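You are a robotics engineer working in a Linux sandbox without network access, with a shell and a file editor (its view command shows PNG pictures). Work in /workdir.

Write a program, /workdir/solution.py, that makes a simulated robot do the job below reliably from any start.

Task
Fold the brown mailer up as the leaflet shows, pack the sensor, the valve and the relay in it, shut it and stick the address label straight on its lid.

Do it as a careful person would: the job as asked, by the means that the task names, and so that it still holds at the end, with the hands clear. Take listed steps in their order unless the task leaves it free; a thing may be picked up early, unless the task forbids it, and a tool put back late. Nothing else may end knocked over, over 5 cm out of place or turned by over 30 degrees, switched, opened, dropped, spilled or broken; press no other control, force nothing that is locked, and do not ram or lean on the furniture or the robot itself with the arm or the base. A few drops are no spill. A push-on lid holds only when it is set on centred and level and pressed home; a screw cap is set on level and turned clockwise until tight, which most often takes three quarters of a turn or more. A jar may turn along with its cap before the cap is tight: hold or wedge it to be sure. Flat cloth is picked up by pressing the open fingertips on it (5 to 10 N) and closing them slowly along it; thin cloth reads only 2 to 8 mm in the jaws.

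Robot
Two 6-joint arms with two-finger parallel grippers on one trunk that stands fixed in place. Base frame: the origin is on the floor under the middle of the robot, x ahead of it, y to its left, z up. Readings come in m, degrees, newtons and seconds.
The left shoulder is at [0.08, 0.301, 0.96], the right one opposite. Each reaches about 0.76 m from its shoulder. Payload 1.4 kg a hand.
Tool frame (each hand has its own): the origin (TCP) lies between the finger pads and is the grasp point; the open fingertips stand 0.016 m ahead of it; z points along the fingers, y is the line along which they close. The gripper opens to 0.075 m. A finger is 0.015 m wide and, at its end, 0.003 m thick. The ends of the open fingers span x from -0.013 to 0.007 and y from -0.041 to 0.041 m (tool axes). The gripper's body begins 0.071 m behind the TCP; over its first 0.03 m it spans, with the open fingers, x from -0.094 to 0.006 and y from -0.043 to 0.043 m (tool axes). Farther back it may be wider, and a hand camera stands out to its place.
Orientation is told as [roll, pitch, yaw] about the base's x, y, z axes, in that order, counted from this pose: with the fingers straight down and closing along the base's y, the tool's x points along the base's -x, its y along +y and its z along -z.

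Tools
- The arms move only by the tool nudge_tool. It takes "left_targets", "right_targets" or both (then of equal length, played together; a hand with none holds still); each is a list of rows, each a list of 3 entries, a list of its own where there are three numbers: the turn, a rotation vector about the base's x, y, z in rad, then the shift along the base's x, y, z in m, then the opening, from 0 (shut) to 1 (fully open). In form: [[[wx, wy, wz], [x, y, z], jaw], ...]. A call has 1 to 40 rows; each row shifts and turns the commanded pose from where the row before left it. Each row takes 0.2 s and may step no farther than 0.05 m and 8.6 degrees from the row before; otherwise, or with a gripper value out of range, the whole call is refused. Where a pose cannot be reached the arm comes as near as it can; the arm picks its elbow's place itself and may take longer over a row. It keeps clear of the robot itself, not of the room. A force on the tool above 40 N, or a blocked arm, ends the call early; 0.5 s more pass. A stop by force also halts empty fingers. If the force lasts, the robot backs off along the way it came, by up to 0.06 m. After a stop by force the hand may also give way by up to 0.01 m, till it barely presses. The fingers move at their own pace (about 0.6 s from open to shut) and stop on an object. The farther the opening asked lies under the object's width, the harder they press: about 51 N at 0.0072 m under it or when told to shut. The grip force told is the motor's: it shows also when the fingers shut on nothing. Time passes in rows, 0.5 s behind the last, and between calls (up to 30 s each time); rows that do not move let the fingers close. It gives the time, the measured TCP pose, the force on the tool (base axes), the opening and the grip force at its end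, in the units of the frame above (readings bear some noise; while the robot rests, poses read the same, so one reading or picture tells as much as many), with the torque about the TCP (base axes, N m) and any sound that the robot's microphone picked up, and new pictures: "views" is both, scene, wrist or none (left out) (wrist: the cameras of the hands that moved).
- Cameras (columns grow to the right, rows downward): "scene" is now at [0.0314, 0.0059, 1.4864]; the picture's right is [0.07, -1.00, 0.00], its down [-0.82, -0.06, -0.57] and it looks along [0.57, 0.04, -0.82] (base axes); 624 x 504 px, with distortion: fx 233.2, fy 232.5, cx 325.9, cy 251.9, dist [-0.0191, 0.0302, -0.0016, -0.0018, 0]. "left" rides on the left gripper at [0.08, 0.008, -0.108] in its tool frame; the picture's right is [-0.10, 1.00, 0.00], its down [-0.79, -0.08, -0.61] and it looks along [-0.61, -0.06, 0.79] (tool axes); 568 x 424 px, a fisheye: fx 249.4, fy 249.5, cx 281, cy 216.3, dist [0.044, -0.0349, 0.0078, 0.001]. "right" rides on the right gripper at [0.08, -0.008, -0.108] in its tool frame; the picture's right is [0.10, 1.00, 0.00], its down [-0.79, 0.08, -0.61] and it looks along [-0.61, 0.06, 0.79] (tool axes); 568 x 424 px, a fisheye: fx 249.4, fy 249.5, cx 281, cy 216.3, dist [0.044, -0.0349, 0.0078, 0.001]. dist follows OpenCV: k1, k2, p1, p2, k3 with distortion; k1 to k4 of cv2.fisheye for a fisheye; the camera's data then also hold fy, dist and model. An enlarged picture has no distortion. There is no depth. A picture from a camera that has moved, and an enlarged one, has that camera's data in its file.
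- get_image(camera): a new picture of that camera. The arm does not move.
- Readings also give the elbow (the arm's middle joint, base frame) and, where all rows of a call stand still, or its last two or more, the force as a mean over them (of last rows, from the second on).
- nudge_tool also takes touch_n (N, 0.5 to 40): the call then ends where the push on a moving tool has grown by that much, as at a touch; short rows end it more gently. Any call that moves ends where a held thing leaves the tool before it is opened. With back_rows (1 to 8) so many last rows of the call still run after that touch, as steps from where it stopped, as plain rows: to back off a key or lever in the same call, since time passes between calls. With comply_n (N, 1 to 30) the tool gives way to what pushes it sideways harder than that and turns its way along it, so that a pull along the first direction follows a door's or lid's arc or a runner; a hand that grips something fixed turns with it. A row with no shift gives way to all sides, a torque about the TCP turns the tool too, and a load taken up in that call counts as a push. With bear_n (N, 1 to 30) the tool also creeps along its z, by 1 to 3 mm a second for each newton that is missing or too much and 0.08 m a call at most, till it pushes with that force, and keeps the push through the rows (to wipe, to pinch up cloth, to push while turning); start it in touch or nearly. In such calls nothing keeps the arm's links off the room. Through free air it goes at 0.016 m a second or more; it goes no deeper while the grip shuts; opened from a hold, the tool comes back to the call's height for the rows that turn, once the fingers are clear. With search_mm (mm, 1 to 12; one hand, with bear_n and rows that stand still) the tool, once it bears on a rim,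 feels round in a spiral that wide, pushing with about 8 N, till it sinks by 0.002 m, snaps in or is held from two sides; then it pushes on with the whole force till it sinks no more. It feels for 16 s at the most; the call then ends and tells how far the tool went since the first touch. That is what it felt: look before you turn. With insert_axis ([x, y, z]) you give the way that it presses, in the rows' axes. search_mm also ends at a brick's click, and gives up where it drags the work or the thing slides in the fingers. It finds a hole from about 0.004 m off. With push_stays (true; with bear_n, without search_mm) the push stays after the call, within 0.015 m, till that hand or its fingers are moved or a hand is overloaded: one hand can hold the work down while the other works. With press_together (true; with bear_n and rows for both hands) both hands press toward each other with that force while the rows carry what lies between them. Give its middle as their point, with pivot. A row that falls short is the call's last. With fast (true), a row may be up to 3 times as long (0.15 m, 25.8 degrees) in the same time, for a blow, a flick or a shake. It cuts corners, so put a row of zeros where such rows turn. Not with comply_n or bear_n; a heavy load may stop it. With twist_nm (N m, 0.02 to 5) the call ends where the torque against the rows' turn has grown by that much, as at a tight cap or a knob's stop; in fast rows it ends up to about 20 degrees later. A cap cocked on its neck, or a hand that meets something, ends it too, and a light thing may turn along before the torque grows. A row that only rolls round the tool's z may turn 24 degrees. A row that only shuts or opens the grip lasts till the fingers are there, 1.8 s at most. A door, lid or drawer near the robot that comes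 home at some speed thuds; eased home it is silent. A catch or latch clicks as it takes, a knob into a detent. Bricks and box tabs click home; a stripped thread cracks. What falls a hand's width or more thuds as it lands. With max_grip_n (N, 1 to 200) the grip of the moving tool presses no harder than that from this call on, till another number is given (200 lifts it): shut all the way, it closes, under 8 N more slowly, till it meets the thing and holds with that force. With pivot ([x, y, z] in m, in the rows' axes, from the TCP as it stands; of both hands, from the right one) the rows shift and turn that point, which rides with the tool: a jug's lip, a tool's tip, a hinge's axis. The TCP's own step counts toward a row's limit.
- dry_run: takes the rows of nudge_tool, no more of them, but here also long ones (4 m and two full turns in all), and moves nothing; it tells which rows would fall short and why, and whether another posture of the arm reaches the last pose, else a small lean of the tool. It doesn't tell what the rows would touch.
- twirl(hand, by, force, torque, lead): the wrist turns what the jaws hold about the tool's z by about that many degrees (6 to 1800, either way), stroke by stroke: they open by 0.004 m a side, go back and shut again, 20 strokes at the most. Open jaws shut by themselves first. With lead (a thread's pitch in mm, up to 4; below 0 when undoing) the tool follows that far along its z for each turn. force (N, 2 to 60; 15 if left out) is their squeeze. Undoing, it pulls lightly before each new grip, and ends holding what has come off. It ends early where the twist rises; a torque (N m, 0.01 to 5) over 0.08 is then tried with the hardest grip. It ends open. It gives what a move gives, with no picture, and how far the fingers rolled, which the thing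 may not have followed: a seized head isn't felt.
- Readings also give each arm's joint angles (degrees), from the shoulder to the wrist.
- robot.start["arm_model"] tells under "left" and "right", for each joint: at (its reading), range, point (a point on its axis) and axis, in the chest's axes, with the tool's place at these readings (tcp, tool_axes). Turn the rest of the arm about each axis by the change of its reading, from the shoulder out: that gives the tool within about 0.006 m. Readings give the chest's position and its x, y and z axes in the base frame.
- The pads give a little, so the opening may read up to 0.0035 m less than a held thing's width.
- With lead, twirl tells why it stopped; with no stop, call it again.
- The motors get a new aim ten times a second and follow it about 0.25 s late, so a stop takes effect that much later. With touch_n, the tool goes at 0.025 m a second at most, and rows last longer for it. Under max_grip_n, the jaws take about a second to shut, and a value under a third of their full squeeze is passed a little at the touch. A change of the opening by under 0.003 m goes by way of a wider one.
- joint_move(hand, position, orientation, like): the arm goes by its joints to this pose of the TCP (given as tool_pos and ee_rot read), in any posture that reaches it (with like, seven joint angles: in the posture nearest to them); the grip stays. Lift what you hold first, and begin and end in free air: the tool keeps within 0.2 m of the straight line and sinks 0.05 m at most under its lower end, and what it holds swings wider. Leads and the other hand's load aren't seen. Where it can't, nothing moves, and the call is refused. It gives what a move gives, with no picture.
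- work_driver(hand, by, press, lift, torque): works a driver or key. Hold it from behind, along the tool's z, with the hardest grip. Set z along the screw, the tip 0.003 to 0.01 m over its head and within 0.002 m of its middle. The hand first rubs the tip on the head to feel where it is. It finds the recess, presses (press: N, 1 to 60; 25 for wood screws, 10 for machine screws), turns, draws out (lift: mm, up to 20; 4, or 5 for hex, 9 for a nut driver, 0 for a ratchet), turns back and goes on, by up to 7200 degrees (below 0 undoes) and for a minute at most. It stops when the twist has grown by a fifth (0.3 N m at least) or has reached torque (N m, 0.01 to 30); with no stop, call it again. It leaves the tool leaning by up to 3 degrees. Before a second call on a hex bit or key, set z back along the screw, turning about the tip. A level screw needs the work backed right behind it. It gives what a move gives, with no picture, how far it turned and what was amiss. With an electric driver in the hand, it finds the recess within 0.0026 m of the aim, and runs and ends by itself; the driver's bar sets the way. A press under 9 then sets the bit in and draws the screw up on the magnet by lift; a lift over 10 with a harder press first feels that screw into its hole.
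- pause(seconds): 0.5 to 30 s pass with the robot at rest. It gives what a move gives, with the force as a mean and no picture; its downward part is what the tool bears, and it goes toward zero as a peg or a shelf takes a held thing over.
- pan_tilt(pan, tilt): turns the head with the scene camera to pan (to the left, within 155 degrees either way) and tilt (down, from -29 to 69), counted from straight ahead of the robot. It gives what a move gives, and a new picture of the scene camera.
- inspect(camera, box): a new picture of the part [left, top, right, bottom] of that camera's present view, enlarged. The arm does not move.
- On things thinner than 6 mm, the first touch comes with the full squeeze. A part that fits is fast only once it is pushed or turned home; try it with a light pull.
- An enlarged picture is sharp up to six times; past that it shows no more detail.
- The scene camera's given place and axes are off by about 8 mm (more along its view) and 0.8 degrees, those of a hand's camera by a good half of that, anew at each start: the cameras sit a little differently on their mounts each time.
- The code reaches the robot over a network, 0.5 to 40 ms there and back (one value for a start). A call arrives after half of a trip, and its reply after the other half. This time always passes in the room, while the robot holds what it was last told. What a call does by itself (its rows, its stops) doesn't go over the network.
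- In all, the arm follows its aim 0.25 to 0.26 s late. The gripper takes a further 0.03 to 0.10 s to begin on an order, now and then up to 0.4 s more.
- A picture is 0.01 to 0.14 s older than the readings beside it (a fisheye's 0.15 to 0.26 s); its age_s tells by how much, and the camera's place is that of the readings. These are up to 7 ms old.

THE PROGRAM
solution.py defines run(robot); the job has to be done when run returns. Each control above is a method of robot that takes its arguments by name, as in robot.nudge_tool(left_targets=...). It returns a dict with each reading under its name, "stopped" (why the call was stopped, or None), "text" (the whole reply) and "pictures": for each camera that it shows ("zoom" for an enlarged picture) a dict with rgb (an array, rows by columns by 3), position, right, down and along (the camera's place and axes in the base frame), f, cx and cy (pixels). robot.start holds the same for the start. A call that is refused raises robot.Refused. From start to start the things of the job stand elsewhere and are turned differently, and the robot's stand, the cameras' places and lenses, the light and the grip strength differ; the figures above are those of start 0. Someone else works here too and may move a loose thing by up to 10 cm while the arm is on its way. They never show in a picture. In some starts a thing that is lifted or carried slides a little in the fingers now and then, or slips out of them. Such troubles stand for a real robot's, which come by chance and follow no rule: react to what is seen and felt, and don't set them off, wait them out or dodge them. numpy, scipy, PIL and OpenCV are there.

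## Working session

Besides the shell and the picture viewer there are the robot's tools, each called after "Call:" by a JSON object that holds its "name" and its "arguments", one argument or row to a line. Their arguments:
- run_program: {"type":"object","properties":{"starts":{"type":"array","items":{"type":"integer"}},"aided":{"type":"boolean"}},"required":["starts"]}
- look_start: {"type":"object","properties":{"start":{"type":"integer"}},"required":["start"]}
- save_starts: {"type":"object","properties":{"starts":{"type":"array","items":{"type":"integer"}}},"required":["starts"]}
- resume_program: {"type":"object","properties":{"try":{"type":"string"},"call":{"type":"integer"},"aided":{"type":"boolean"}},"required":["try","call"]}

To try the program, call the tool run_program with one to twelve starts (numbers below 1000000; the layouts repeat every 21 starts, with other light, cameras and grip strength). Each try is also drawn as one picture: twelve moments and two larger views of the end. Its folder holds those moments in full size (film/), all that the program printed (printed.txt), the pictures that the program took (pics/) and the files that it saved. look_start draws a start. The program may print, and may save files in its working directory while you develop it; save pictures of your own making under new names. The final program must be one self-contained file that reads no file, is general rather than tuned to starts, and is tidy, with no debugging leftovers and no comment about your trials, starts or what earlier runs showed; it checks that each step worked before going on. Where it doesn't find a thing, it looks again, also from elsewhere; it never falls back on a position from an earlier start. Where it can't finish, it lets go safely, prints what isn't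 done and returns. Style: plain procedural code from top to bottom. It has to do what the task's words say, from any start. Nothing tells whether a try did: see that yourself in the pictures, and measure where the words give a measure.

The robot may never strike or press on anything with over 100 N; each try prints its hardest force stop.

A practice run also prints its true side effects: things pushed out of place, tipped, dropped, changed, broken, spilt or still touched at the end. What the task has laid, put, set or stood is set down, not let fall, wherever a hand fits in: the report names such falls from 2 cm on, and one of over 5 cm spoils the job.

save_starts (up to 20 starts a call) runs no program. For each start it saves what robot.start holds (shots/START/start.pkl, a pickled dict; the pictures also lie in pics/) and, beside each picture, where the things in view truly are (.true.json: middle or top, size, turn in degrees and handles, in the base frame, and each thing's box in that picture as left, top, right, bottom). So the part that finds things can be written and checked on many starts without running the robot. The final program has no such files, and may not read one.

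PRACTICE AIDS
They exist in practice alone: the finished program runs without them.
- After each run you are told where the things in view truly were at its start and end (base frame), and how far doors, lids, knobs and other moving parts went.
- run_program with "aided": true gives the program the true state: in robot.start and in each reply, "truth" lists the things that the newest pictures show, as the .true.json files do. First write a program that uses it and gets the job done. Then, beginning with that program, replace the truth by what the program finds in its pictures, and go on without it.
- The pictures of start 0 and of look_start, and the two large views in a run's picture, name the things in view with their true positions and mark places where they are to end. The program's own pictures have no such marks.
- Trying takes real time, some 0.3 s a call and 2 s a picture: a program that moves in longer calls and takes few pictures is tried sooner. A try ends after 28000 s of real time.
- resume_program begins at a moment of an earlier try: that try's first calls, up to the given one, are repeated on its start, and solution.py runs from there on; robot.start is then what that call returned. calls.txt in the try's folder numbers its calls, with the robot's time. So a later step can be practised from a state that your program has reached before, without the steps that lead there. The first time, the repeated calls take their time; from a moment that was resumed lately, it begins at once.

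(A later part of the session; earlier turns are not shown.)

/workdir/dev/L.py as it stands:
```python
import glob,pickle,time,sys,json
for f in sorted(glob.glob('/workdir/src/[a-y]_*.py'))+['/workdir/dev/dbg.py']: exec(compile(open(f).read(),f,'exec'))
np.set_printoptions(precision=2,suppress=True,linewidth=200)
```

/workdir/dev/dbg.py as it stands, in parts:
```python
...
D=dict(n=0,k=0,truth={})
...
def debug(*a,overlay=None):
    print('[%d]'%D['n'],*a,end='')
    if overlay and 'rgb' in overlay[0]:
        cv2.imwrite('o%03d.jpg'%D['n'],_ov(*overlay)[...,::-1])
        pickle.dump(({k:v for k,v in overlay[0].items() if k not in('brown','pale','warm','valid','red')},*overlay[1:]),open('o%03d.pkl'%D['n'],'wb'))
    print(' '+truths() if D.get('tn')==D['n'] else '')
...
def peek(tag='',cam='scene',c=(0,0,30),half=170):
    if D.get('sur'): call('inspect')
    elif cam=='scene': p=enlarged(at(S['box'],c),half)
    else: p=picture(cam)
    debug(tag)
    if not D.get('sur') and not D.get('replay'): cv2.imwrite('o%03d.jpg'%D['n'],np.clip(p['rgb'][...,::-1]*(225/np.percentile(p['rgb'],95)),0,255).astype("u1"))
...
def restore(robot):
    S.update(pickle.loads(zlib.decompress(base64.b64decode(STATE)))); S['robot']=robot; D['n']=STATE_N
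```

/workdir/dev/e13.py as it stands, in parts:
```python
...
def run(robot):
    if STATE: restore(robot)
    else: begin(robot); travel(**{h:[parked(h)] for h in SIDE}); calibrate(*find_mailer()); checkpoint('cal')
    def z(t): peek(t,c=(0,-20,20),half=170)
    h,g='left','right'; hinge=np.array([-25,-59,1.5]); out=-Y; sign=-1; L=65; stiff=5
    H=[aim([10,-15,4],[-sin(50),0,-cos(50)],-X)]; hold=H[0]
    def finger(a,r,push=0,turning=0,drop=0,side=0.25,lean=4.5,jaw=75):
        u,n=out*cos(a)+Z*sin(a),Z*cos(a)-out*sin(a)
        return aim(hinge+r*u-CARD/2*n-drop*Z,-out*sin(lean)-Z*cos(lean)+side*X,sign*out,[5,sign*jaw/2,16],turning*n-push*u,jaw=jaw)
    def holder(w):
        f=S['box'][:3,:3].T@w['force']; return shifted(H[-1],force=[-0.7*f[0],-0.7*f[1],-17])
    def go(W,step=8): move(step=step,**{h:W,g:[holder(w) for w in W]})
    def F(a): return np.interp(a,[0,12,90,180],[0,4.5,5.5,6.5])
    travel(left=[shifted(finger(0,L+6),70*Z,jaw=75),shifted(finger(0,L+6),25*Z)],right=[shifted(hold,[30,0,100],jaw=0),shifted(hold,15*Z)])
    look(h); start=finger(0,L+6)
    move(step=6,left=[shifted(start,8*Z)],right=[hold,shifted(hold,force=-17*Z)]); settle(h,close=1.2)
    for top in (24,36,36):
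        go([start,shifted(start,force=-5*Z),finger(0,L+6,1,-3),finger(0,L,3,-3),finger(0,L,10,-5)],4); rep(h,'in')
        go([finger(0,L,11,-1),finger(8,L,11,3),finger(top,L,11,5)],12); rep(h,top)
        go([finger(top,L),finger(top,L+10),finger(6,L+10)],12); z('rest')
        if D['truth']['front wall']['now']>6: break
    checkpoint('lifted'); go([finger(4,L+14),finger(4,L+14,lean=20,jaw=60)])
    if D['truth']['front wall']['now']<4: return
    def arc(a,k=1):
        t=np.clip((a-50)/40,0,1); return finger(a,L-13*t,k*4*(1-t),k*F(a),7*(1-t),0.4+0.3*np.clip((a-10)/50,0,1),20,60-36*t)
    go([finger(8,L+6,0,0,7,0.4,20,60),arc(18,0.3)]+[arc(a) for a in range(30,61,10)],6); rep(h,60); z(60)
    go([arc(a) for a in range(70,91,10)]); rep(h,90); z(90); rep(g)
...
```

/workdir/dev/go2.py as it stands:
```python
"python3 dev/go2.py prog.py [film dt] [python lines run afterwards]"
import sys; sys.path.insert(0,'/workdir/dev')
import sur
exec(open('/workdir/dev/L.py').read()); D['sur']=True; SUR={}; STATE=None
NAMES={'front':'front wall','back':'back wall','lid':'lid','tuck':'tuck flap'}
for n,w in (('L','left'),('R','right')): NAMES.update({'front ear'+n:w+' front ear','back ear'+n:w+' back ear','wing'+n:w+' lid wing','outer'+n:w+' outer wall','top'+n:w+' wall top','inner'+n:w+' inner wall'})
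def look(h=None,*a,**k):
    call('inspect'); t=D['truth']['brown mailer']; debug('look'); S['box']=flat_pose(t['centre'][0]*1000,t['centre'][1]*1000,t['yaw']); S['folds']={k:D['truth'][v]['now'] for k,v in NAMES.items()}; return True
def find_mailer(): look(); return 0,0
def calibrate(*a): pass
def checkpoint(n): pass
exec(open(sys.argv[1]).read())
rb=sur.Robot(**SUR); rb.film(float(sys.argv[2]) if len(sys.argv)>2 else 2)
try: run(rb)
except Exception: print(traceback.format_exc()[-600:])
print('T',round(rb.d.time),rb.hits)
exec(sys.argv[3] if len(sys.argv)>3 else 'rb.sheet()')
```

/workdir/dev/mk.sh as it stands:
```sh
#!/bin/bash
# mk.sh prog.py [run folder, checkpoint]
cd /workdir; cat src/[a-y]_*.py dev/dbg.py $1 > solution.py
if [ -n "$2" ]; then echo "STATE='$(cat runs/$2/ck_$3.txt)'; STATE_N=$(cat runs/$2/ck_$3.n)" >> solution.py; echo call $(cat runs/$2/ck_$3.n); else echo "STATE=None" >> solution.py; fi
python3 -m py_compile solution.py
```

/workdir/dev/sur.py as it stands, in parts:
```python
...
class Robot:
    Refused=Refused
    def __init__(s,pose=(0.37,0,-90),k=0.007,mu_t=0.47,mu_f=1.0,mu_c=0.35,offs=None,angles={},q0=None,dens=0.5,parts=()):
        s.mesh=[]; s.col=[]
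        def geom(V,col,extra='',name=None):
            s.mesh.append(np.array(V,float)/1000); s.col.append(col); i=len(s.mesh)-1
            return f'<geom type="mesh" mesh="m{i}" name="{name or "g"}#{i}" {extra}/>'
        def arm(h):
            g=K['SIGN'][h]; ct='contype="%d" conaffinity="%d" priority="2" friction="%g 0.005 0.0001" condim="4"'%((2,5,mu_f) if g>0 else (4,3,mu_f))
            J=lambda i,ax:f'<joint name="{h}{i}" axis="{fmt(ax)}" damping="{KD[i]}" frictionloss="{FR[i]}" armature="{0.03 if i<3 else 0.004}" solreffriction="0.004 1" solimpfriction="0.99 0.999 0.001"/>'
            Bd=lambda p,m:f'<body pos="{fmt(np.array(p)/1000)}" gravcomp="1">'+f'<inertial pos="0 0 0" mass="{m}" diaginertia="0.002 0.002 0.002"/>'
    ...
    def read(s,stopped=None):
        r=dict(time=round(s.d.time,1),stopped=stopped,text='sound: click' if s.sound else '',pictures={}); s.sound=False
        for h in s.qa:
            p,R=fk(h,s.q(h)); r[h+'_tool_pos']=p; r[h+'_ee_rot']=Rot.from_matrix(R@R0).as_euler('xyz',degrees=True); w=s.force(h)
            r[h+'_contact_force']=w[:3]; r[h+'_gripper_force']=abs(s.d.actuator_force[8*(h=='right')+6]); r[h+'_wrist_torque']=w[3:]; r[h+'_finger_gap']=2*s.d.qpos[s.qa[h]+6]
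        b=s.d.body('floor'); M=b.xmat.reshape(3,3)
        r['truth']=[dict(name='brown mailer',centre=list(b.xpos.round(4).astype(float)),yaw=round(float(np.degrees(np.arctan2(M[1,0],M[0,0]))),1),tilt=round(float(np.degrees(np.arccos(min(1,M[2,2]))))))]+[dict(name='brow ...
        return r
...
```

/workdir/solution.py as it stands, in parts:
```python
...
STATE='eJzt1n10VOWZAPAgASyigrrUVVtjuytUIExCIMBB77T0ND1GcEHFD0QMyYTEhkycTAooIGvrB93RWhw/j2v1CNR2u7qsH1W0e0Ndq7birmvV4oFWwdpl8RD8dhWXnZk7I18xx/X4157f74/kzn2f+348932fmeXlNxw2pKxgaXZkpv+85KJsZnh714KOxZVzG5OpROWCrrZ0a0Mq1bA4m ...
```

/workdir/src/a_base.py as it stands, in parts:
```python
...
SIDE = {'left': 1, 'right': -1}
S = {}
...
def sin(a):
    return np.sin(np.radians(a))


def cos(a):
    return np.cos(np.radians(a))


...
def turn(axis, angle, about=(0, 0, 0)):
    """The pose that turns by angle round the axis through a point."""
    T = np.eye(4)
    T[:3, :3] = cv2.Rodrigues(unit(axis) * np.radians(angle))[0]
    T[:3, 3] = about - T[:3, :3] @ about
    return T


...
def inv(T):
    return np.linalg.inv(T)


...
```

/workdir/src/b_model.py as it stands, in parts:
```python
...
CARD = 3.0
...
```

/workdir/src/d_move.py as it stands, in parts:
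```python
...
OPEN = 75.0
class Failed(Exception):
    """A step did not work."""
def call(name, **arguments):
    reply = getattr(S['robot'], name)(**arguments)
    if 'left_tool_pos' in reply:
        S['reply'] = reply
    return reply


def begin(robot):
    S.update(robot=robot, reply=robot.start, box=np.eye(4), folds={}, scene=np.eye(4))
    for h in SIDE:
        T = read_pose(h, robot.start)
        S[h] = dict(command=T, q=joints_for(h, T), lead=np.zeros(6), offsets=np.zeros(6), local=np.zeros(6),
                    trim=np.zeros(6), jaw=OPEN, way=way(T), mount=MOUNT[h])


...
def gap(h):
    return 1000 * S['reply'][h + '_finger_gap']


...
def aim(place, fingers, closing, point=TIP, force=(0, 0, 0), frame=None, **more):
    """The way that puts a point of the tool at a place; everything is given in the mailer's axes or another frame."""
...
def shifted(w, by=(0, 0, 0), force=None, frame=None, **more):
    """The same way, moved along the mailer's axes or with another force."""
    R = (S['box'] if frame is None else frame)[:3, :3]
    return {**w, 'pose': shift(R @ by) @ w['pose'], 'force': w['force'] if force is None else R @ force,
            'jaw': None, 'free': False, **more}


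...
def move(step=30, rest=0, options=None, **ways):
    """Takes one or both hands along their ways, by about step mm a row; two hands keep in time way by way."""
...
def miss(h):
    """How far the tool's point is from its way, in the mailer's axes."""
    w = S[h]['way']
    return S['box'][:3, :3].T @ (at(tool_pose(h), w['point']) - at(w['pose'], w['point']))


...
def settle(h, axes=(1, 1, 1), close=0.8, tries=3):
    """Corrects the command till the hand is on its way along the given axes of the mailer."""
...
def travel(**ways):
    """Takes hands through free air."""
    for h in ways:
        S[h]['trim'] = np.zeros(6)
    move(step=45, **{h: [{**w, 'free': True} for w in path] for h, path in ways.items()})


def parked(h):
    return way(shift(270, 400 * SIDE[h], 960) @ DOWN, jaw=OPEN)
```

Call:
{"name": "resume_program", "arguments": {
  "try": "026_start1",
  "call": 29,
  "aided": true
}}

```text
start 1: the program ran to its end; ended at 79 s after 19 calls; force stops 0; side effects: parcel is still touched; picture: runs/036_start1/film.png
truly, at the start (base frame, m): brown mailer middle [0.411, 0.009, 0.741], turned -79.0 degrees; sensor middle [0.532, 0.277, 0.748], turned 169.0 degrees; brown mailer inside top [0.415, 0.01, 0.743], turned -79.0 degrees; valve middle [0.412, 0.402, 0.749], turned -170.0 degrees; relay middle [0.496, 0.401, 0.75], turned -95.0 degrees; address label middle [0.513, -0.358, 0.815], turned -112.0 degrees; brown mailer left inner wall middle [0.375, 0.203, 0.741], turned to 0.0 degrees (shut 90.0, open 0.0); brown mailer left wall top middle [0.381, 0.168, 0.741], turned to 0.0 degrees (shut 90.0, open 0.0); brown mailer left outer wall middle [0.388, 0.133, 0.741], turned to -0.0 degrees (shut 90.0, open 0.0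); brown mailer left front ear middle [0.301, 0.107, 0.741], turned to -0.0 degrees (shut 90.0, open 0.0); brown mailer left back ear middle [0.478, 0.14, 0.741], turned to 0.0 degrees (shut 90.0, open 0.0); label feeder middle [0.548, -0.372, 0.777], turned -112.0 degrees; brown mailer left lid wing middle [0.57, 0.147, 0.741], turned to 0.0 degrees (shut 90.0, open 0.0); brown mailer front wall middle [0.321, -0.008, 0.741], turned to 0.0 degrees (shut 90.0, open 0.0); brown mailer right inner wall middle [0.447, -0.185, 0.741], turned to 0.0 degrees (shut 90.0, open 0.0); brown mailer back wall middle [0.501, 0.026, 0.741], turned to -0.0 degrees (shut 90.0, open 0.0)
truly, at the end (base frame, m): brown mailer middle [0.414, 0.01, 0.741], turned -80.0 degrees; sensor middle [0.532, 0.277, 0.748], turned 169.0 degrees; brown mailer inside top [0.418, 0.01, 0.743], turned -80.0 degrees; valve middle [0.412, 0.402, 0.749], turned -170.0 degrees; relay middle [0.496, 0.401, 0.75], turned -95.0 degrees; brown mailer front wall middle [0.324, -0.006, 0.742], turned to 0.9 degrees (shut 90.0, open 0.0); brown mailer left front ear middle [0.305, 0.109, 0.742], turned to 0.0 degrees (shut 90.0, open 0.0); brown mailer right outer wall middle [0.435, -0.115, 0.742], turned to 0.5 degrees (shut 90.0, open 0.0); brown mailer right front ear middle [0.344, -0.12, 0.742], turned to 0.0 degrees (shut 90.0, open 0.0); brown mailer back wall middle [0.504, 0.025, 0.742], turned to 0.0 degrees (shut 90.0, open 0.0); brown mailer right wall top middle [0.441, -0.15, 0.742], turned to -0.0 degrees (shut 90.0, open 0.0); brown mailer left outer wall middle [0.393, 0.134, 0.742], turned to 0.3 degrees (shut 90.0, open 0.0); brown mailer right back ear middle [0.522, -0.09, 0.742], turned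 to 0.0 degrees (shut 90.0, open 0.0); brown mailer right inner wall middle [0.446, -0.185, 0.742], turned to -0.0 degrees (shut 90.0, open 0.0); brown mailer left wall top middle [0.387, 0.169, 0.742], turned to -0.1 degrees (shut 90.0, open 0.0); brown mailer left back ear middle [0.483, 0.139, 0.742], turned to 0.2 degrees (shut 90.0, open 0.0)
truly, parts that move: brown mailer left inner wall turns from 90 (shut) to 0 (open) degrees: 0 at the start, 0 to 0 on the way, 0 at the end; brown mailer left wall top turns from 90 (shut) to 0 (open) degrees: 0 at the start, -0.1 to 0 on the way, -0.1 at the end; brown mailer left outer wall turns from 90 (shut) to 0 (open) degrees: -0 at the start, -0 to 0.3 on the way, 0.3 at the end; brown mailer left front ear turns from 90 (shut) to 0 (open) degrees: -0 at the start, -0 to -0 on the way, 0 at the end; brown mailer left back ear turns from 90 (shut) to 0 (open) degrees: 0 at the start, 0 to 0.2 on the way, 0.2 at the end; brown mailer left lid wing turns from 90 (shut) to 0 (open) degrees: 0 at the start, 0 to 0 on the way, 0 at the end; brown mailer front wall turns from 90 (shut) to 0 (open) degrees: 0 at the start, 0 to 0.9 on the way, 0.9 at the end; brown mailer right inner wall turns from 90 (shut) to 0 (open) degrees: 0 at the start, 0 to 0 on the way, -0 at the end
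[32] look left [ 1.1 -1.2  0.   0.3  0.3  0.2 -0.3 -0.3  0.2] 0.95 |  box[-8. -7.  1.] y1 t0
[36] in l at [ -26.1 -119.4    0.4] miss [-1.1  4.6  0.4] rot [0.7 0.1 0. ] F [ -2.3 -11.1   4.8] gap 75.0 grip 0
[37] 24 l at [-11.9 -55.9  38.4] miss [13.1 63.  11.9] rot [10.8 -3.5  2.9] F [ 0.3  2.  -1.6] gap 75.0 grip 0
[39] rest |  box[-9. -5.  1.] y0 t0
[40] in l at [ -27.9 -117.7    0.5] miss [-2.9  6.3  0.5] rot [ 0.9  0.5 -0. ] F [-2.3 -9.3  5.4] gap 75.0 grip 0
[41] 36 l at [ -5.8 -33.4  56. ] miss [19.2 79.1 17.5] rot [15.1 -4.7  3.5] F [-1.   0.6 -1. ] gap 75.0 grip 0
[43] rest |  box[-10.  -4.   1.] y0 t0
[44] in l at [ -25.6 -116.     0.4] miss [-0.6  8.   0.4] rot [ 1. -0. -0.] F [ -2.6 -10.8   5. ] gap 75.0 grip 0
[45] 36 l at [ -6.5 -35.5  51.2] miss [18.5 77.  12.7] rot [14.9 -4.4  3. ] F [ 0.3 -1.1 -1.6] gap 75.0 grip 0
[47] rest | front=1 box[-10.  -3.   1.] y0 t0
CHECKPOINT lifted call 47 t 77.6
```

```bash
cd /workdir && head -20 runs/036_start1/printed.txt | cut -c1-130
```

```text
[32] look left [ 1.1 -1.2  0.   0.3  0.3  0.2 -0.3 -0.3  0.2] 0.95 |  box[-8. -7.  1.] y1 t0
[36] in l at [ -26.1 -119.4    0.4] miss [-1.1  4.6  0.4] rot [0.7 0.1 0. ] F [ -2.3 -11.1   4.8] gap 75.0 grip 0
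[37] 24 l at [-11.9 -55.9  38.4] miss [13.1 63.  11.9] rot [10.8 -3.5  2.9] F [ 0.3  2.  -1.6] gap 75.0 grip 0
[39] rest |  box[-9. -5.  1.] y0 t0
[40] in l at [ -27.9 -117.7    0.5] miss [-2.9  6.3  0.5] rot [ 0.9  0.5 -0. ] F [-2.3 -9.3  5.4] gap 75.0 grip 0
[41] 36 l at [ -5.8 -33.4  56. ] miss [19.2 79.1 17.5] rot [15.1 -4.7  3.5] F [-1.   0.6 -1. ] gap 75.0 grip 0
[43] rest |  box[-10.  -4.   1.] y0 t0
[44] in l at [ -25.6 -116.     0.4] miss [-0.6  8.   0.4] rot [ 1. -0. -0.] F [ -2.6 -10.8   5. ] gap 75.0 grip 0
[45] 36 l at [ -6.5 -35.5  51.2] miss [18.5 77.  12.7] rot [14.9 -4.4  3. ] F [ 0.3 -1.1 -1.6] gap 75.0 grip 0
[47] rest | front=1 box[-10.  -3.   1.] y0 t0
CHECKPOINT lifted call 47 t 77.6
```

```bash
cd /workdir && python3 - <<'E'
s=open('dev/e13.py').read()
s=s.replace("for top in (24,36,36):","for i in range(9):\n        top=17+3*min(5,D['truth']['front wall']['now']*2)+i").replace("side=0.25,lean=4.5","side=0.05,lean=4").replace("[-25,-59,1.5]","[-42,-59,1.5]").replace("[10,-15,4]","[18,-15,4]")
s=s.replace("go([finger(0,L,11,-1),finger(8,L,11,3),finger(top,L,11,5)],12)","go([finger(0,L,10,-1),finger(8,L,10,2.5),finger(top,L,10,4.5)],6)").replace("finger(0,L,10,-5)","finger(0,L,9,-5)")
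open('dev/e13.py','w').write(s)
E
dev/mk.sh dev/e13.py 026_start1 cal;  python3 dev/go2.py dev/e13.py 2.5 "pass" | cut -c1-300 | tail -1
```

```text
call 29
T 77 {}
```

Call:
{"name": "resume_program", "arguments": {
  "try": "026_start1",
  "call": 29,
  "aided": true
}}

```text
start 1: the program ran to its end; ended at 123 s after 44 calls; force stops 0; side effects: parcel is still touched; picture: runs/037_start1/film.png
truly, at the start (base frame, m): brown mailer middle [0.411, 0.009, 0.741], turned -79.0 degrees; sensor middle [0.532, 0.277, 0.748], turned 169.0 degrees; brown mailer inside top [0.415, 0.01, 0.743], turned -79.0 degrees; valve middle [0.412, 0.402, 0.749], turned -170.0 degrees; relay middle [0.496, 0.401, 0.75], turned -95.0 degrees; address label middle [0.513, -0.358, 0.815], turned -112.0 degrees; brown mailer left inner wall middle [0.375, 0.203, 0.741], turned to 0.0 degrees (shut 90.0, open 0.0); brown mailer left wall top middle [0.381, 0.168, 0.741], turned to 0.0 degrees (shut 90.0, open 0.0); brown mailer left outer wall middle [0.388, 0.133, 0.741], turned to -0.0 degrees (shut 90.0, open 0.0); brown mailer left front ear middle [0.301, 0.107, 0.741], turned to -0.0 degrees (shut 90.0, open 0.0); brown mailer left back ear middle [0.478, 0.14, 0.741], turned to 0.0 degrees (shut 90.0, open 0.0); label feeder middle [0.548, -0.372, 0.777], turned -112.0 degrees; brown mailer left lid wing middle [0.57, 0.147, 0.741], turned to 0.0 degrees (shut 90.0, open 0.0); brown mailer front wall middle [0.321, -0.008, 0.741], turned to 0.0 degrees (shut 90.0, open 0.0); brown mailer right inner wall middle [0.447, -0.185, 0.741], turned to 0.0 degrees (shut 90.0, open 0.0); brown mailer back wall middle [0.501, 0.026, 0.741], turned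 to -0.0 degrees (shut 90.0, open 0.0)
truly, at the end (base frame, m): brown mailer middle [0.415, 0.01, 0.741], turned -81.0 degrees; sensor middle [0.532, 0.277, 0.748], turned 169.0 degrees; brown mailer inside top [0.418, 0.01, 0.743], turned -81.0 degrees; valve middle [0.412, 0.402, 0.749], turned -170.0 degrees; relay middle [0.496, 0.401, 0.75], turned -95.0 degrees; address label middle [0.513, -0.358, 0.815], turned -112.0 degrees; brown mailer front wall middle [0.324, -0.004, 0.741], turned to 0.0 degrees (shut 90.0, open 0.0); brown mailer left front ear middle [0.308, 0.111, 0.742], turned to 0.0 degrees (shut 90.0, open 0.0); brown mailer right outer wall middle [0.434, -0.115, 0.742], turned to 0.7 degrees (shut 90.0, open 0.0); brown mailer right front ear middle [0.343, -0.119, 0.742], turned to 0.0 degrees (shut 90.0, open 0.0); brown mailer back wall middle [0.505, 0.024, 0.741], turned to 0.0 degrees (shut 90.0, open 0.0); brown mailer right wall top middle [0.439, -0.15, 0.742], turned to -0.1 degrees (shut 90.0, open 0.0); brown mailer right back ear middle [0.521, -0.091, 0.742], turned to 0.0 degrees (shut 90.0, open 0.0); brown mailer left outer wall middle [0.395, 0.134, 0.742], turned to 0.3 degrees (shut 90.0, open 0.0); brown mailer right inner wall middle [0.445, -0.185, 0.743], turned to -0.1 degrees (shut 90.0, open 0.0); brown mailer left wall top middle [0.39, 0.17, 0.742], turned to -0.1 degrees (shut 90.0, open 0.0)
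truly, parts that move: brown mailer left inner wall turns from 90 (shut) to 0 (open) degrees: 0 at the start, 0 to 0 on the way, 0 at the end; brown mailer left wall top turns from 90 (shut) to 0 (open) degrees: 0 at the start, -0.1 to 0 on the way, -0.1 at the end; brown mailer left outer wall turns from 90 (shut) to 0 (open) degrees: -0 at the start, -0 to 0.4 on the way, 0.3 at the end; brown mailer left front ear turns from 90 (shut) to 0 (open) degrees: -0 at the start, -0 to -0 on the way, 0 at the end; brown mailer left back ear turns from 90 (shut) to 0 (open) degrees: 0 at the start, 0 to 0.4 on the way, 0.3 at the end; brown mailer left lid wing turns from 90 (shut) to 0 (open) degrees: 0 at the start, 0 to 0 on the way, 0 at the end; brown mailer front wall turns from 90 (shut) to 0 (open) degrees: 0 at the start, 0 to 13 on the way, 0 at the end; brown mailer right inner wall turns from 90 (shut) to 0 (open) degrees: 0 at the start, -0.1 to 0 on the way, -0.1 at the end
ook left [ 0.5 -0.8  0.   0.2  0.2 -0.  -0.3 -0.2  0.1] 0.94 |  box[-8. -7.  1.] y1 t0
[37] in l at [ -42.7 -120.3   -0. ] miss [-0.7  3.7 -0. ] rot [ 0.8  0.  -0.1] F [-2.4 -9.4  4.8] gap 75.0 grip 0
[38] 17.0 l at [-24.3 -56.2  35.4] miss [17.7 65.4 16.3] rot [12.3 -4.3  1. ] F [-0.1 -0.3  0.5] gap 75.0 grip 0
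[40] rest |  box[-8. -4.  1.] y-1 t0
[41] in l at [ -43.9 -117.1    0.1] miss [-1.9  6.9  0.1] rot [ 1.4  0.1 -0.3] F [-1.9 -9.4  6.2] gap 75.0 grip 0
[42] 19.8 l at [ -43.8 -114.4   15.8] miss [-1.8  6.2 -6.3] rot [ 1.4  0.2 -0.6] F [-1.9 -8.9 -3.5] gap 75.0 grip 1
[44] rest |  box[-9. -3.  1.] y-1 t0
[45] in l at [ -45.  -116.8   -0.1] miss [-3.   7.2 -0.1] rot [ 1.2  0.7 -0.4] F [-3.7 -9.2  5.9] gap 75.0 grip 0
[46] 19.0 l at [-23.9 -55.   35.9] miss [18.1 66.  14.7] rot [12.5 -4.1  1.1] F [ 0.8  0.4 -0.6] gap 75.0 grip 0
[48] rest |  box[-9. -3.  1.] y-1 t0
[49] in l at [ -43.8 -116.5    0.2] miss [-1.8  7.5  0.2] rot [ 1.5  0.4 -0.4] F [-3.9 -9.2  5.7] gap 75.0 grip 1
[50] 20.6 l at [-24.3 -54.9  36.8] miss [17.7 65.4 13.8] rot [12.8 -4.3  1.2] F [ 0.5  1.  -0.4] gap 75.0 grip 0
[52] rest |  box[-9. -3.  1.] y-1 t0
[53] in l at [ -43.9 -116.5    0.2] miss [-1.9  7.5  0.2] rot [ 1.5  0.4 -0.3] F [-2.8 -9.5  5.5] gap 75.0 grip 0
[54] 21.0 l at [-25.7 -55.7  38.4] miss [16.3 64.5 15. ] rot [12.6 -4.2  1. ] F [-0.8 -1.1 -0.5] gap 75.0 grip 0
[56] rest |  box[-9. -3.  1.] y-1 t0
[57] in l at [ -46.1 -116.5    0.3] miss [-4.1  7.5  0.3] rot [ 1.4  1.  -0.3] F [-1.8 -8.1  4.5] gap 75.0 grip 0
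[58] 22.0 l at [-25.1 -54.7  37.7] miss [16.9 65.1 13.3] rot [12.8 -4.1  1. ] F [-0.1 -0.5 -0.4] gap 75.0 grip 0
[60] rest |  box[-9. -3.  1.] y-1 t0
[61] in l at [ -44.5 -119.3    0. ] miss [-2.5  4.7  0. ] rot [ 1.   0.5 -0.4] F [-0.1 -9.4  8.5] gap 75.0 grip 0
[62] 23.0 l at [-24.1 -54.9  38.1] miss [17.9 64.5 12.6] rot [12.7 -4.2  1.1] F [-0.2 -0.5 -1.6] gap 75.0 grip 0
[64] rest |  box[-9. -3.  1.] y-1 t0
[65] in l at [ -44.2 -116.2    0.1] miss [-2.2  7.8  0.1] rot [ 1.8  0.5 -0.5] F [-2.  -7.5  5.3] gap 75.0 grip 0
[66] 24.0 l at [-24.  -54.   38.3] miss [18.  65.  11.8] rot [12.8 -3.9  1.2] F [-0.   0.4 -0.8] gap 75.0 grip 0
[68] rest |  box[-9. -3.  1.] y-1 t0
[69] in l at [ -44.2 -116.3    0.1] miss [-2.2  7.7  0.1] rot [ 1.6  0.5 -0.4] F [-2.3 -8.7  7.9] gap 75.0 grip 0
[70] 25.0 l at [-24.5 -52.3  39. ] miss [17.5 66.2 11.4] rot [12.7 -4.1  1.3] F [ 0.5  0.1 -0.5] gap 75.0 grip 0
[72] rest |  box[-9. -2.  1.] y-1 t0
CHECKPOINT lifted call 72 t 121.3
```

```bash
cd /workdir && head -22 runs/037_start1/printed.txt | cut -c1-130
```

```text
[32] look left [ 0.5 -0.8  0.   0.2  0.2 -0.  -0.3 -0.2  0.1] 0.94 |  box[-8. -7.  1.] y1 t0
[37] in l at [ -42.7 -120.3   -0. ] miss [-0.7  3.7 -0. ] rot [ 0.8  0.  -0.1] F [-2.4 -9.4  4.8] gap 75.0 grip 0
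[38] 17.0 l at [-24.3 -56.2  35.4] miss [17.7 65.4 16.3] rot [12.3 -4.3  1. ] F [-0.1 -0.3  0.5] gap 75.0 grip 0
[40] rest |  box[-8. -4.  1.] y-1 t0
[41] in l at [ -43.9 -117.1    0.1] miss [-1.9  6.9  0.1] rot [ 1.4  0.1 -0.3] F [-1.9 -9.4  6.2] gap 75.0 grip 0
[42] 19.8 l at [ -43.8 -114.4   15.8] miss [-1.8  6.2 -6.3] rot [ 1.4  0.2 -0.6] F [-1.9 -8.9 -3.5] gap 75.0 grip 1
[44] rest |  box[-9. -3.  1.] y-1 t0
[45] in l at [ -45.  -116.8   -0.1] miss [-3.   7.2 -0.1] rot [ 1.2  0.7 -0.4] F [-3.7 -9.2  5.9] gap 75.0 grip 0
[46] 19.0 l at [-23.9 -55.   35.9] miss [18.1 66.  14.7] rot [12.5 -4.1  1.1] F [ 0.8  0.4 -0.6] gap 75.0 grip 0
[48] rest |  box[-9. -3.  1.] y-1 t0
[49] in l at [ -43.8 -116.5    0.2] miss [-1.8  7.5  0.2] rot [ 1.5  0.4 -0.4] F [-3.9 -9.2  5.7] gap 75.0 grip 1
[50] 20.6 l at [-24.3 -54.9  36.8] miss [17.7 65.4 13.8] rot [12.8 -4.3  1.2] F [ 0.5  1.  -0.4] gap 75.0 grip 0
[52] rest |  box[-9. -3.  1.] y-1 t0
[53] in l at [ -43.9 -116.5    0.2] miss [-1.9  7.5  0.2] rot [ 1.5  0.4 -0.3] F [-2.8 -9.5  5.5] gap 75.0 grip 0
[54] 21.0 l at [-25.7 -55.7  38.4] miss [16.3 64.5 15. ] rot [12.6 -4.2  1. ] F [-0.8 -1.1 -0.5] gap 75.0 grip 0
[56] rest |  box[-9. -3.  1.] y-1 t0
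[57] in l at [ -46.1 -116.5    0.3] miss [-4.1  7.5  0.3] rot [ 1.4  1.  -0.3] F [-1.8 -8.1  4.5] gap 75.0 grip 0
[58] 22.0 l at [-25.1 -54.7  37.7] miss [16.9 65.1 13.3] rot [12.8 -4.1  1. ] F [-0.1 -0.5 -0.4] gap 75.0 grip 0
[60] rest |  box[-9. -3.  1.] y-1 t0
[61] in l at [ -44.5 -119.3    0. ] miss [-2.5  4.7  0. ] rot [ 1.   0.5 -0.4] F [-0.1 -9.4  8.5] gap 75.0 grip 0
[62] 23.0 l at [-24.1 -54.9  38.1] miss [17.9 64.5 12.6] rot [12.7 -4.2  1.1] F [-0.2 -0.5 -1.6] gap 75.0 grip 0
[64] rest |  box[-9. -3.  1.] y-1 t0
```

```bash
cd /workdir && sed -i 's/k=0.007,mu_t/k=0.008,mu_t/' dev/sur.py && cat > src/f_fold.py <<'E'
# ---------------------------------------------------------------- creasing the flat blank

OTHER = {'left': 'right', 'right': 'left'}


def crease(h, hinge, out, closing, length, force):
    """A flap that hand h folds: a point of its hinge, the way to its free edge, and the force that it takes there."""
    return dict(h=h, hinge=np.array([*hinge, CARD / 2]), out=out, closing=closing, length=length, force=force)


def on_flap(c, angle, inset=0, push=0, turning=0, drop=0, lean=4.5, side=0, jaw=OPEN):
    """The way that puts the outer finger's pad under a flap at an angle, pushing toward its hinge and round it."""
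    out = c['out']
    along, normal = out * cos(angle) + Z * sin(angle), Z * cos(angle) - out * sin(angle)
    place = c['hinge'] + (c['length'] - inset) * along - CARD / 2 * normal - drop * Z
    return aim(place, -out * sin(lean) - Z * cos(lean) + side * X, c['closing'], [0, out @ c['closing'] * jaw / 2, 16],
               turning * normal - push * along, jaw=jaw)


def pin(h, x, y, lean=45, back=0):
    """The way of shut fingers that hold the card down."""
    return aim([x, y, CARD + 1], [SIDE[h] * sin(lean), -back, -cos(lean)], -X, jaw=0)


def pinned(c, hold, ways, step=8):
    """Moves the folding hand, while the other one presses the card down and leans against its push."""
    h = c['h']
    forces = [S['box'][:3, :3].T @ w['force'] * [-0.7, -0.7, 0] - 17 * Z for w in ways]
    move(step=step, **{h: ways, OTHER[h]: [shifted(hold, force=f) for f in forces]})


def set_down(h, w, g, hold):
    """Brings hand h close over its way w, and pins the card with hand g."""
    travel(**{h: [shifted(w, 80 * Z, jaw=w['jaw']), shifted(w, 25 * Z)],
              g: [shifted(hold, 90 * Z, jaw=0), shifted(hold, 20 * Z)]})
    before = S['box']
    look(h)
    w, hold = ({**v, 'pose': S['box'] @ inv(before) @ v['pose']} for v in (w, hold))
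    move(step=6, **{h: [shifted(w, 8 * Z)], g: [hold, shifted(hold, force=-17 * Z)]})
    settle(h, close=1.2)
    return hold


def catch_edge(c, hold, top, push):
    """Lifts a flat flap by the friction of one pad on its edge, far enough for it to stay off the table."""
    h, force = c['h'], c['force']
    for attempt in range(4):
        start = on_flap(c, 0, -6)
        pinned(c, hold, [start, shifted(start, force=-5 * Z), on_flap(c, 0, -6, 1, -3), on_flap(c, 0, 0, 3, -3),
                         on_flap(c, 0, 0, push, -5)], 4)
        debug('in', miss(h))
        pinned(c, hold, [on_flap(c, 0, 0, push, -1), on_flap(c, 0.3 * top, 0, push, 0.7 * force),
                         on_flap(c, 0.6 * top, 0, push, force), on_flap(c, top, 0, push, force)], 7)
        caught = -miss(h) @ c['out'] < 2.5 * push
        debug('catch', caught, miss(h))
        pinned(c, hold, [on_flap(c, top), on_flap(c, 0.7 * top, -6), on_flap(c, 0.3 * top, -10)], 12)
        if caught:
            return
    raise Failed('the edge of a flap slips off the finger')


def swept(c, angle, effort=1, lean=12, side=0, jaw=24):
    """The way of the finger that takes a flap round: under its edge at first, then on its outer face."""
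    t = np.clip((angle - 45) / 40, 0, 1)
    force = effort * c['force']
    return on_flap(c, angle, 13 * t, force * (1 - 0.7 * t), force * (1 + 0.25 * t), 8 * (1 - t), lean, side * t,
                   OPEN + t * (jaw - OPEN))


def overfold(c, hold, rest):
    """Takes a flap from where it rests right over, and presses its crease flat."""
    pinned(c, hold, [on_flap(c, 5, -10, lean=12), swept(c, rest, 0.3)] + [swept(c, a) for a in range(30, 171, 14)]
           + [on_flap(c, 178, 13, 0, 10, 0, 12, 0, 24)], 9)
    debug('pressed', miss(c['h']))


def crease_back_ear(h):
    s = SIDE[h]
    ear = crease(h, (-90 * s, 85), -s * X, -X, 54, 2.3)
    hold = set_down(h, on_flap(ear, 0, -6), OTHER[h], pin(OTHER[h], 30 * s, 85))
    catch_edge(ear, hold, 42, 7)
    peek('caught', c=(0, 60, 20))
    overfold(ear, hold, 15)
    peek('flat', c=(0, 60, 20))
    if h == 'left':
        call('pause', seconds=10)
    pinned(ear, hold, [swept(ear, a, 0) for a in range(160, 69, -18)], 14)
    peek('free', c=(0, 60, 20))
    move(**{h: [shifted(S[h]['way'], 50 * Z)], OTHER[h]: [hold, shifted(hold, 80 * Z)]})
    S['folds']['back ear' + h[0].upper()] = 88


def on_ear(h, wall, angle, deep=30, **more):
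    """The way that has the standing ear of a wall between the fingers, with that wall raised by an angle."""
    t = 1 if wall == 'back' else -1
    frame = S['box'] @ turn(t * X, angle, np.array([0, 59 * t, CARD / 2]))
    return aim([-90 * SIDE[h], 85 * t, 55 - deep], -Z, -X, frame=frame, **more)


def start_front_crease():
    """Pins the front wall and tilts the rest of the blank up by an ear: the wall then stays off the table."""
    grasp, hold = on_ear('left', 'back', 0), pin('right', 35, -73, 12)
    travel(left=[shifted(grasp, 70 * Z, jaw=40)], right=[shifted(hold, 90 * Z, jaw=0), shifted(hold, 20 * Z)])
    move(step=10, left=[grasp], right=[hold, shifted(hold, force=-17 * Z)])
    move(rest=2, left=[{**grasp, 'jaw': 0}])
    debug('pinch', gap('left'), miss('left'))

    def tilted(angle, force):
        T = S['box'] @ turn(X, angle, np.array([0, -59, CARD / 2])) @ inv(S['box'])
        return {**grasp, 'pose': T @ grasp['pose'], 'force': T[:3, 2] * force}

    move(step=12, left=[tilted(a, min(3.2, a / 4)) for a in (12, 24, 36)])
    debug('tilted', miss('left')); peek('tilted')
    move(step=15, left=[tilted(24, 0), tilted(12, 0)], right=[shifted(hold, force=-8 * Z), hold])
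    move(step=12, left=[tilted(6, 0), tilted(0, -1)], right=[shifted(hold, 10 * Z), shifted(hold, 25 * Z)])
    move(rest=1, left=[{**grasp, 'jaw': 40}])
    move(left=[shifted(grasp, 70 * Z)], right=[shifted(hold, 90 * Z)])
    S['folds']['front'] = 12


E
cat > dev/e16.py <<'E'
SUR=dict(pose=(0.411,0.009,-79))
def run(robot):
    if STATE: restore(robot)
    else: begin(robot); travel(**{h:[parked(h)] for h in SIDE}); calibrate(*find_mailer()); checkpoint('cal')
    crease_back_ear('right'); crease_back_ear('left'); checkpoint('ears')
    start_front_crease(); travel(**{h:[parked(h)] for h in SIDE}); look(moved=10,unsure={'front':8,'back earL':15,'back earR':15}); checkpoint('set')
E
dev/mk.sh dev/e16.py 026_start1 cal;  python3 dev/go2.py dev/e16.py 2.5 "rb.sheet(views=((20,30),),n=12,W=300,H=250,sc=600)" | cut -c1-300
```

```text
call 29
[2] look |  box[411.   9. 742.] y-79 t0
[4] look |  box[0. 0. 2.] y-0 t0
[9] in [-0.07 -7.63  0.22] |  box[0. 0. 2.] y-0 t0
[10] catch True [ 4.1  -8.15 -6.29] | Rbackear=32 box[0. 0. 2.] y-0 t0
[12] caught | Rbackear=11 box[-0.  0.  2.] y-0 t0
[13] pressed [ 4.93 -4.97  0.05] | Rbackear=178 box[-0. -0.  1.] y-0 t0
[14] flat | Rbackear=178 box[-0. -0.  1.] y-0 t0
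[16] free | Rbackear=91 box[-0. -0.  2.] y-0 t0
[19] look | Rbackear=95 box[-0. -0.  2.] y-0 t0
[21] in [ 9.05 -1.03  0.26] | Rbackear=154 box[32.  0.  2.] y-1 t0
[22] catch False [43.09  7.53  1.21] | Rbackear=154 box[32.  0.  2.] y-1 t0
[24] in [10.52 -1.38  0.27] | Rbackear=154 box[32.  0.  2.] y-1 t0
[25] catch False [43.9   7.02  1.36] | Rbackear=154 box[32.  0.  2.] y-1 t0
[27] in [10.52 -1.38  0.27] | Rbackear=155 box[33. -0.  2.] y-1 t0
[28] catch False [43.9   7.03  1.37] | Rbackear=155 box[33. -0.  2.] y-1 t0
[30] in [10.52 -1.38  0.27] | Rbackear=156 box[33. -0.  2.] y-1 t0
[31] catch False [43.89  7.01  1.32] | Rbackear=156 box[33. -0.  2.] y-1 t0
Traceback (most recent call last):
  File "/workdir/dev/go2.py", line 14, in <module>
    try: run(rb)
         ~~~^^^^
  File "<string>", line 5, in run
  File "/workdir/src/f_fold.py", line 81, in crease_back_ear
    catch_edge(ear, hold, 42, 7)
    ~~~~~~~~~~^^^^^^^^^^^^^^^^^^
  File "/workdir/src/f_fold.py", line 59, in catch_edge
    raise Failed('the edge of a flap slips off the finger')
Failed: the edge of a flap slips off the finger

T 64 {'LIMIT right q4': (1.5, 5), 'LIMIT right q3': (1.5, 28), 'right back ear / right finger': (21.2, 34), 'BLOCK right': (1.3, 34)}
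```

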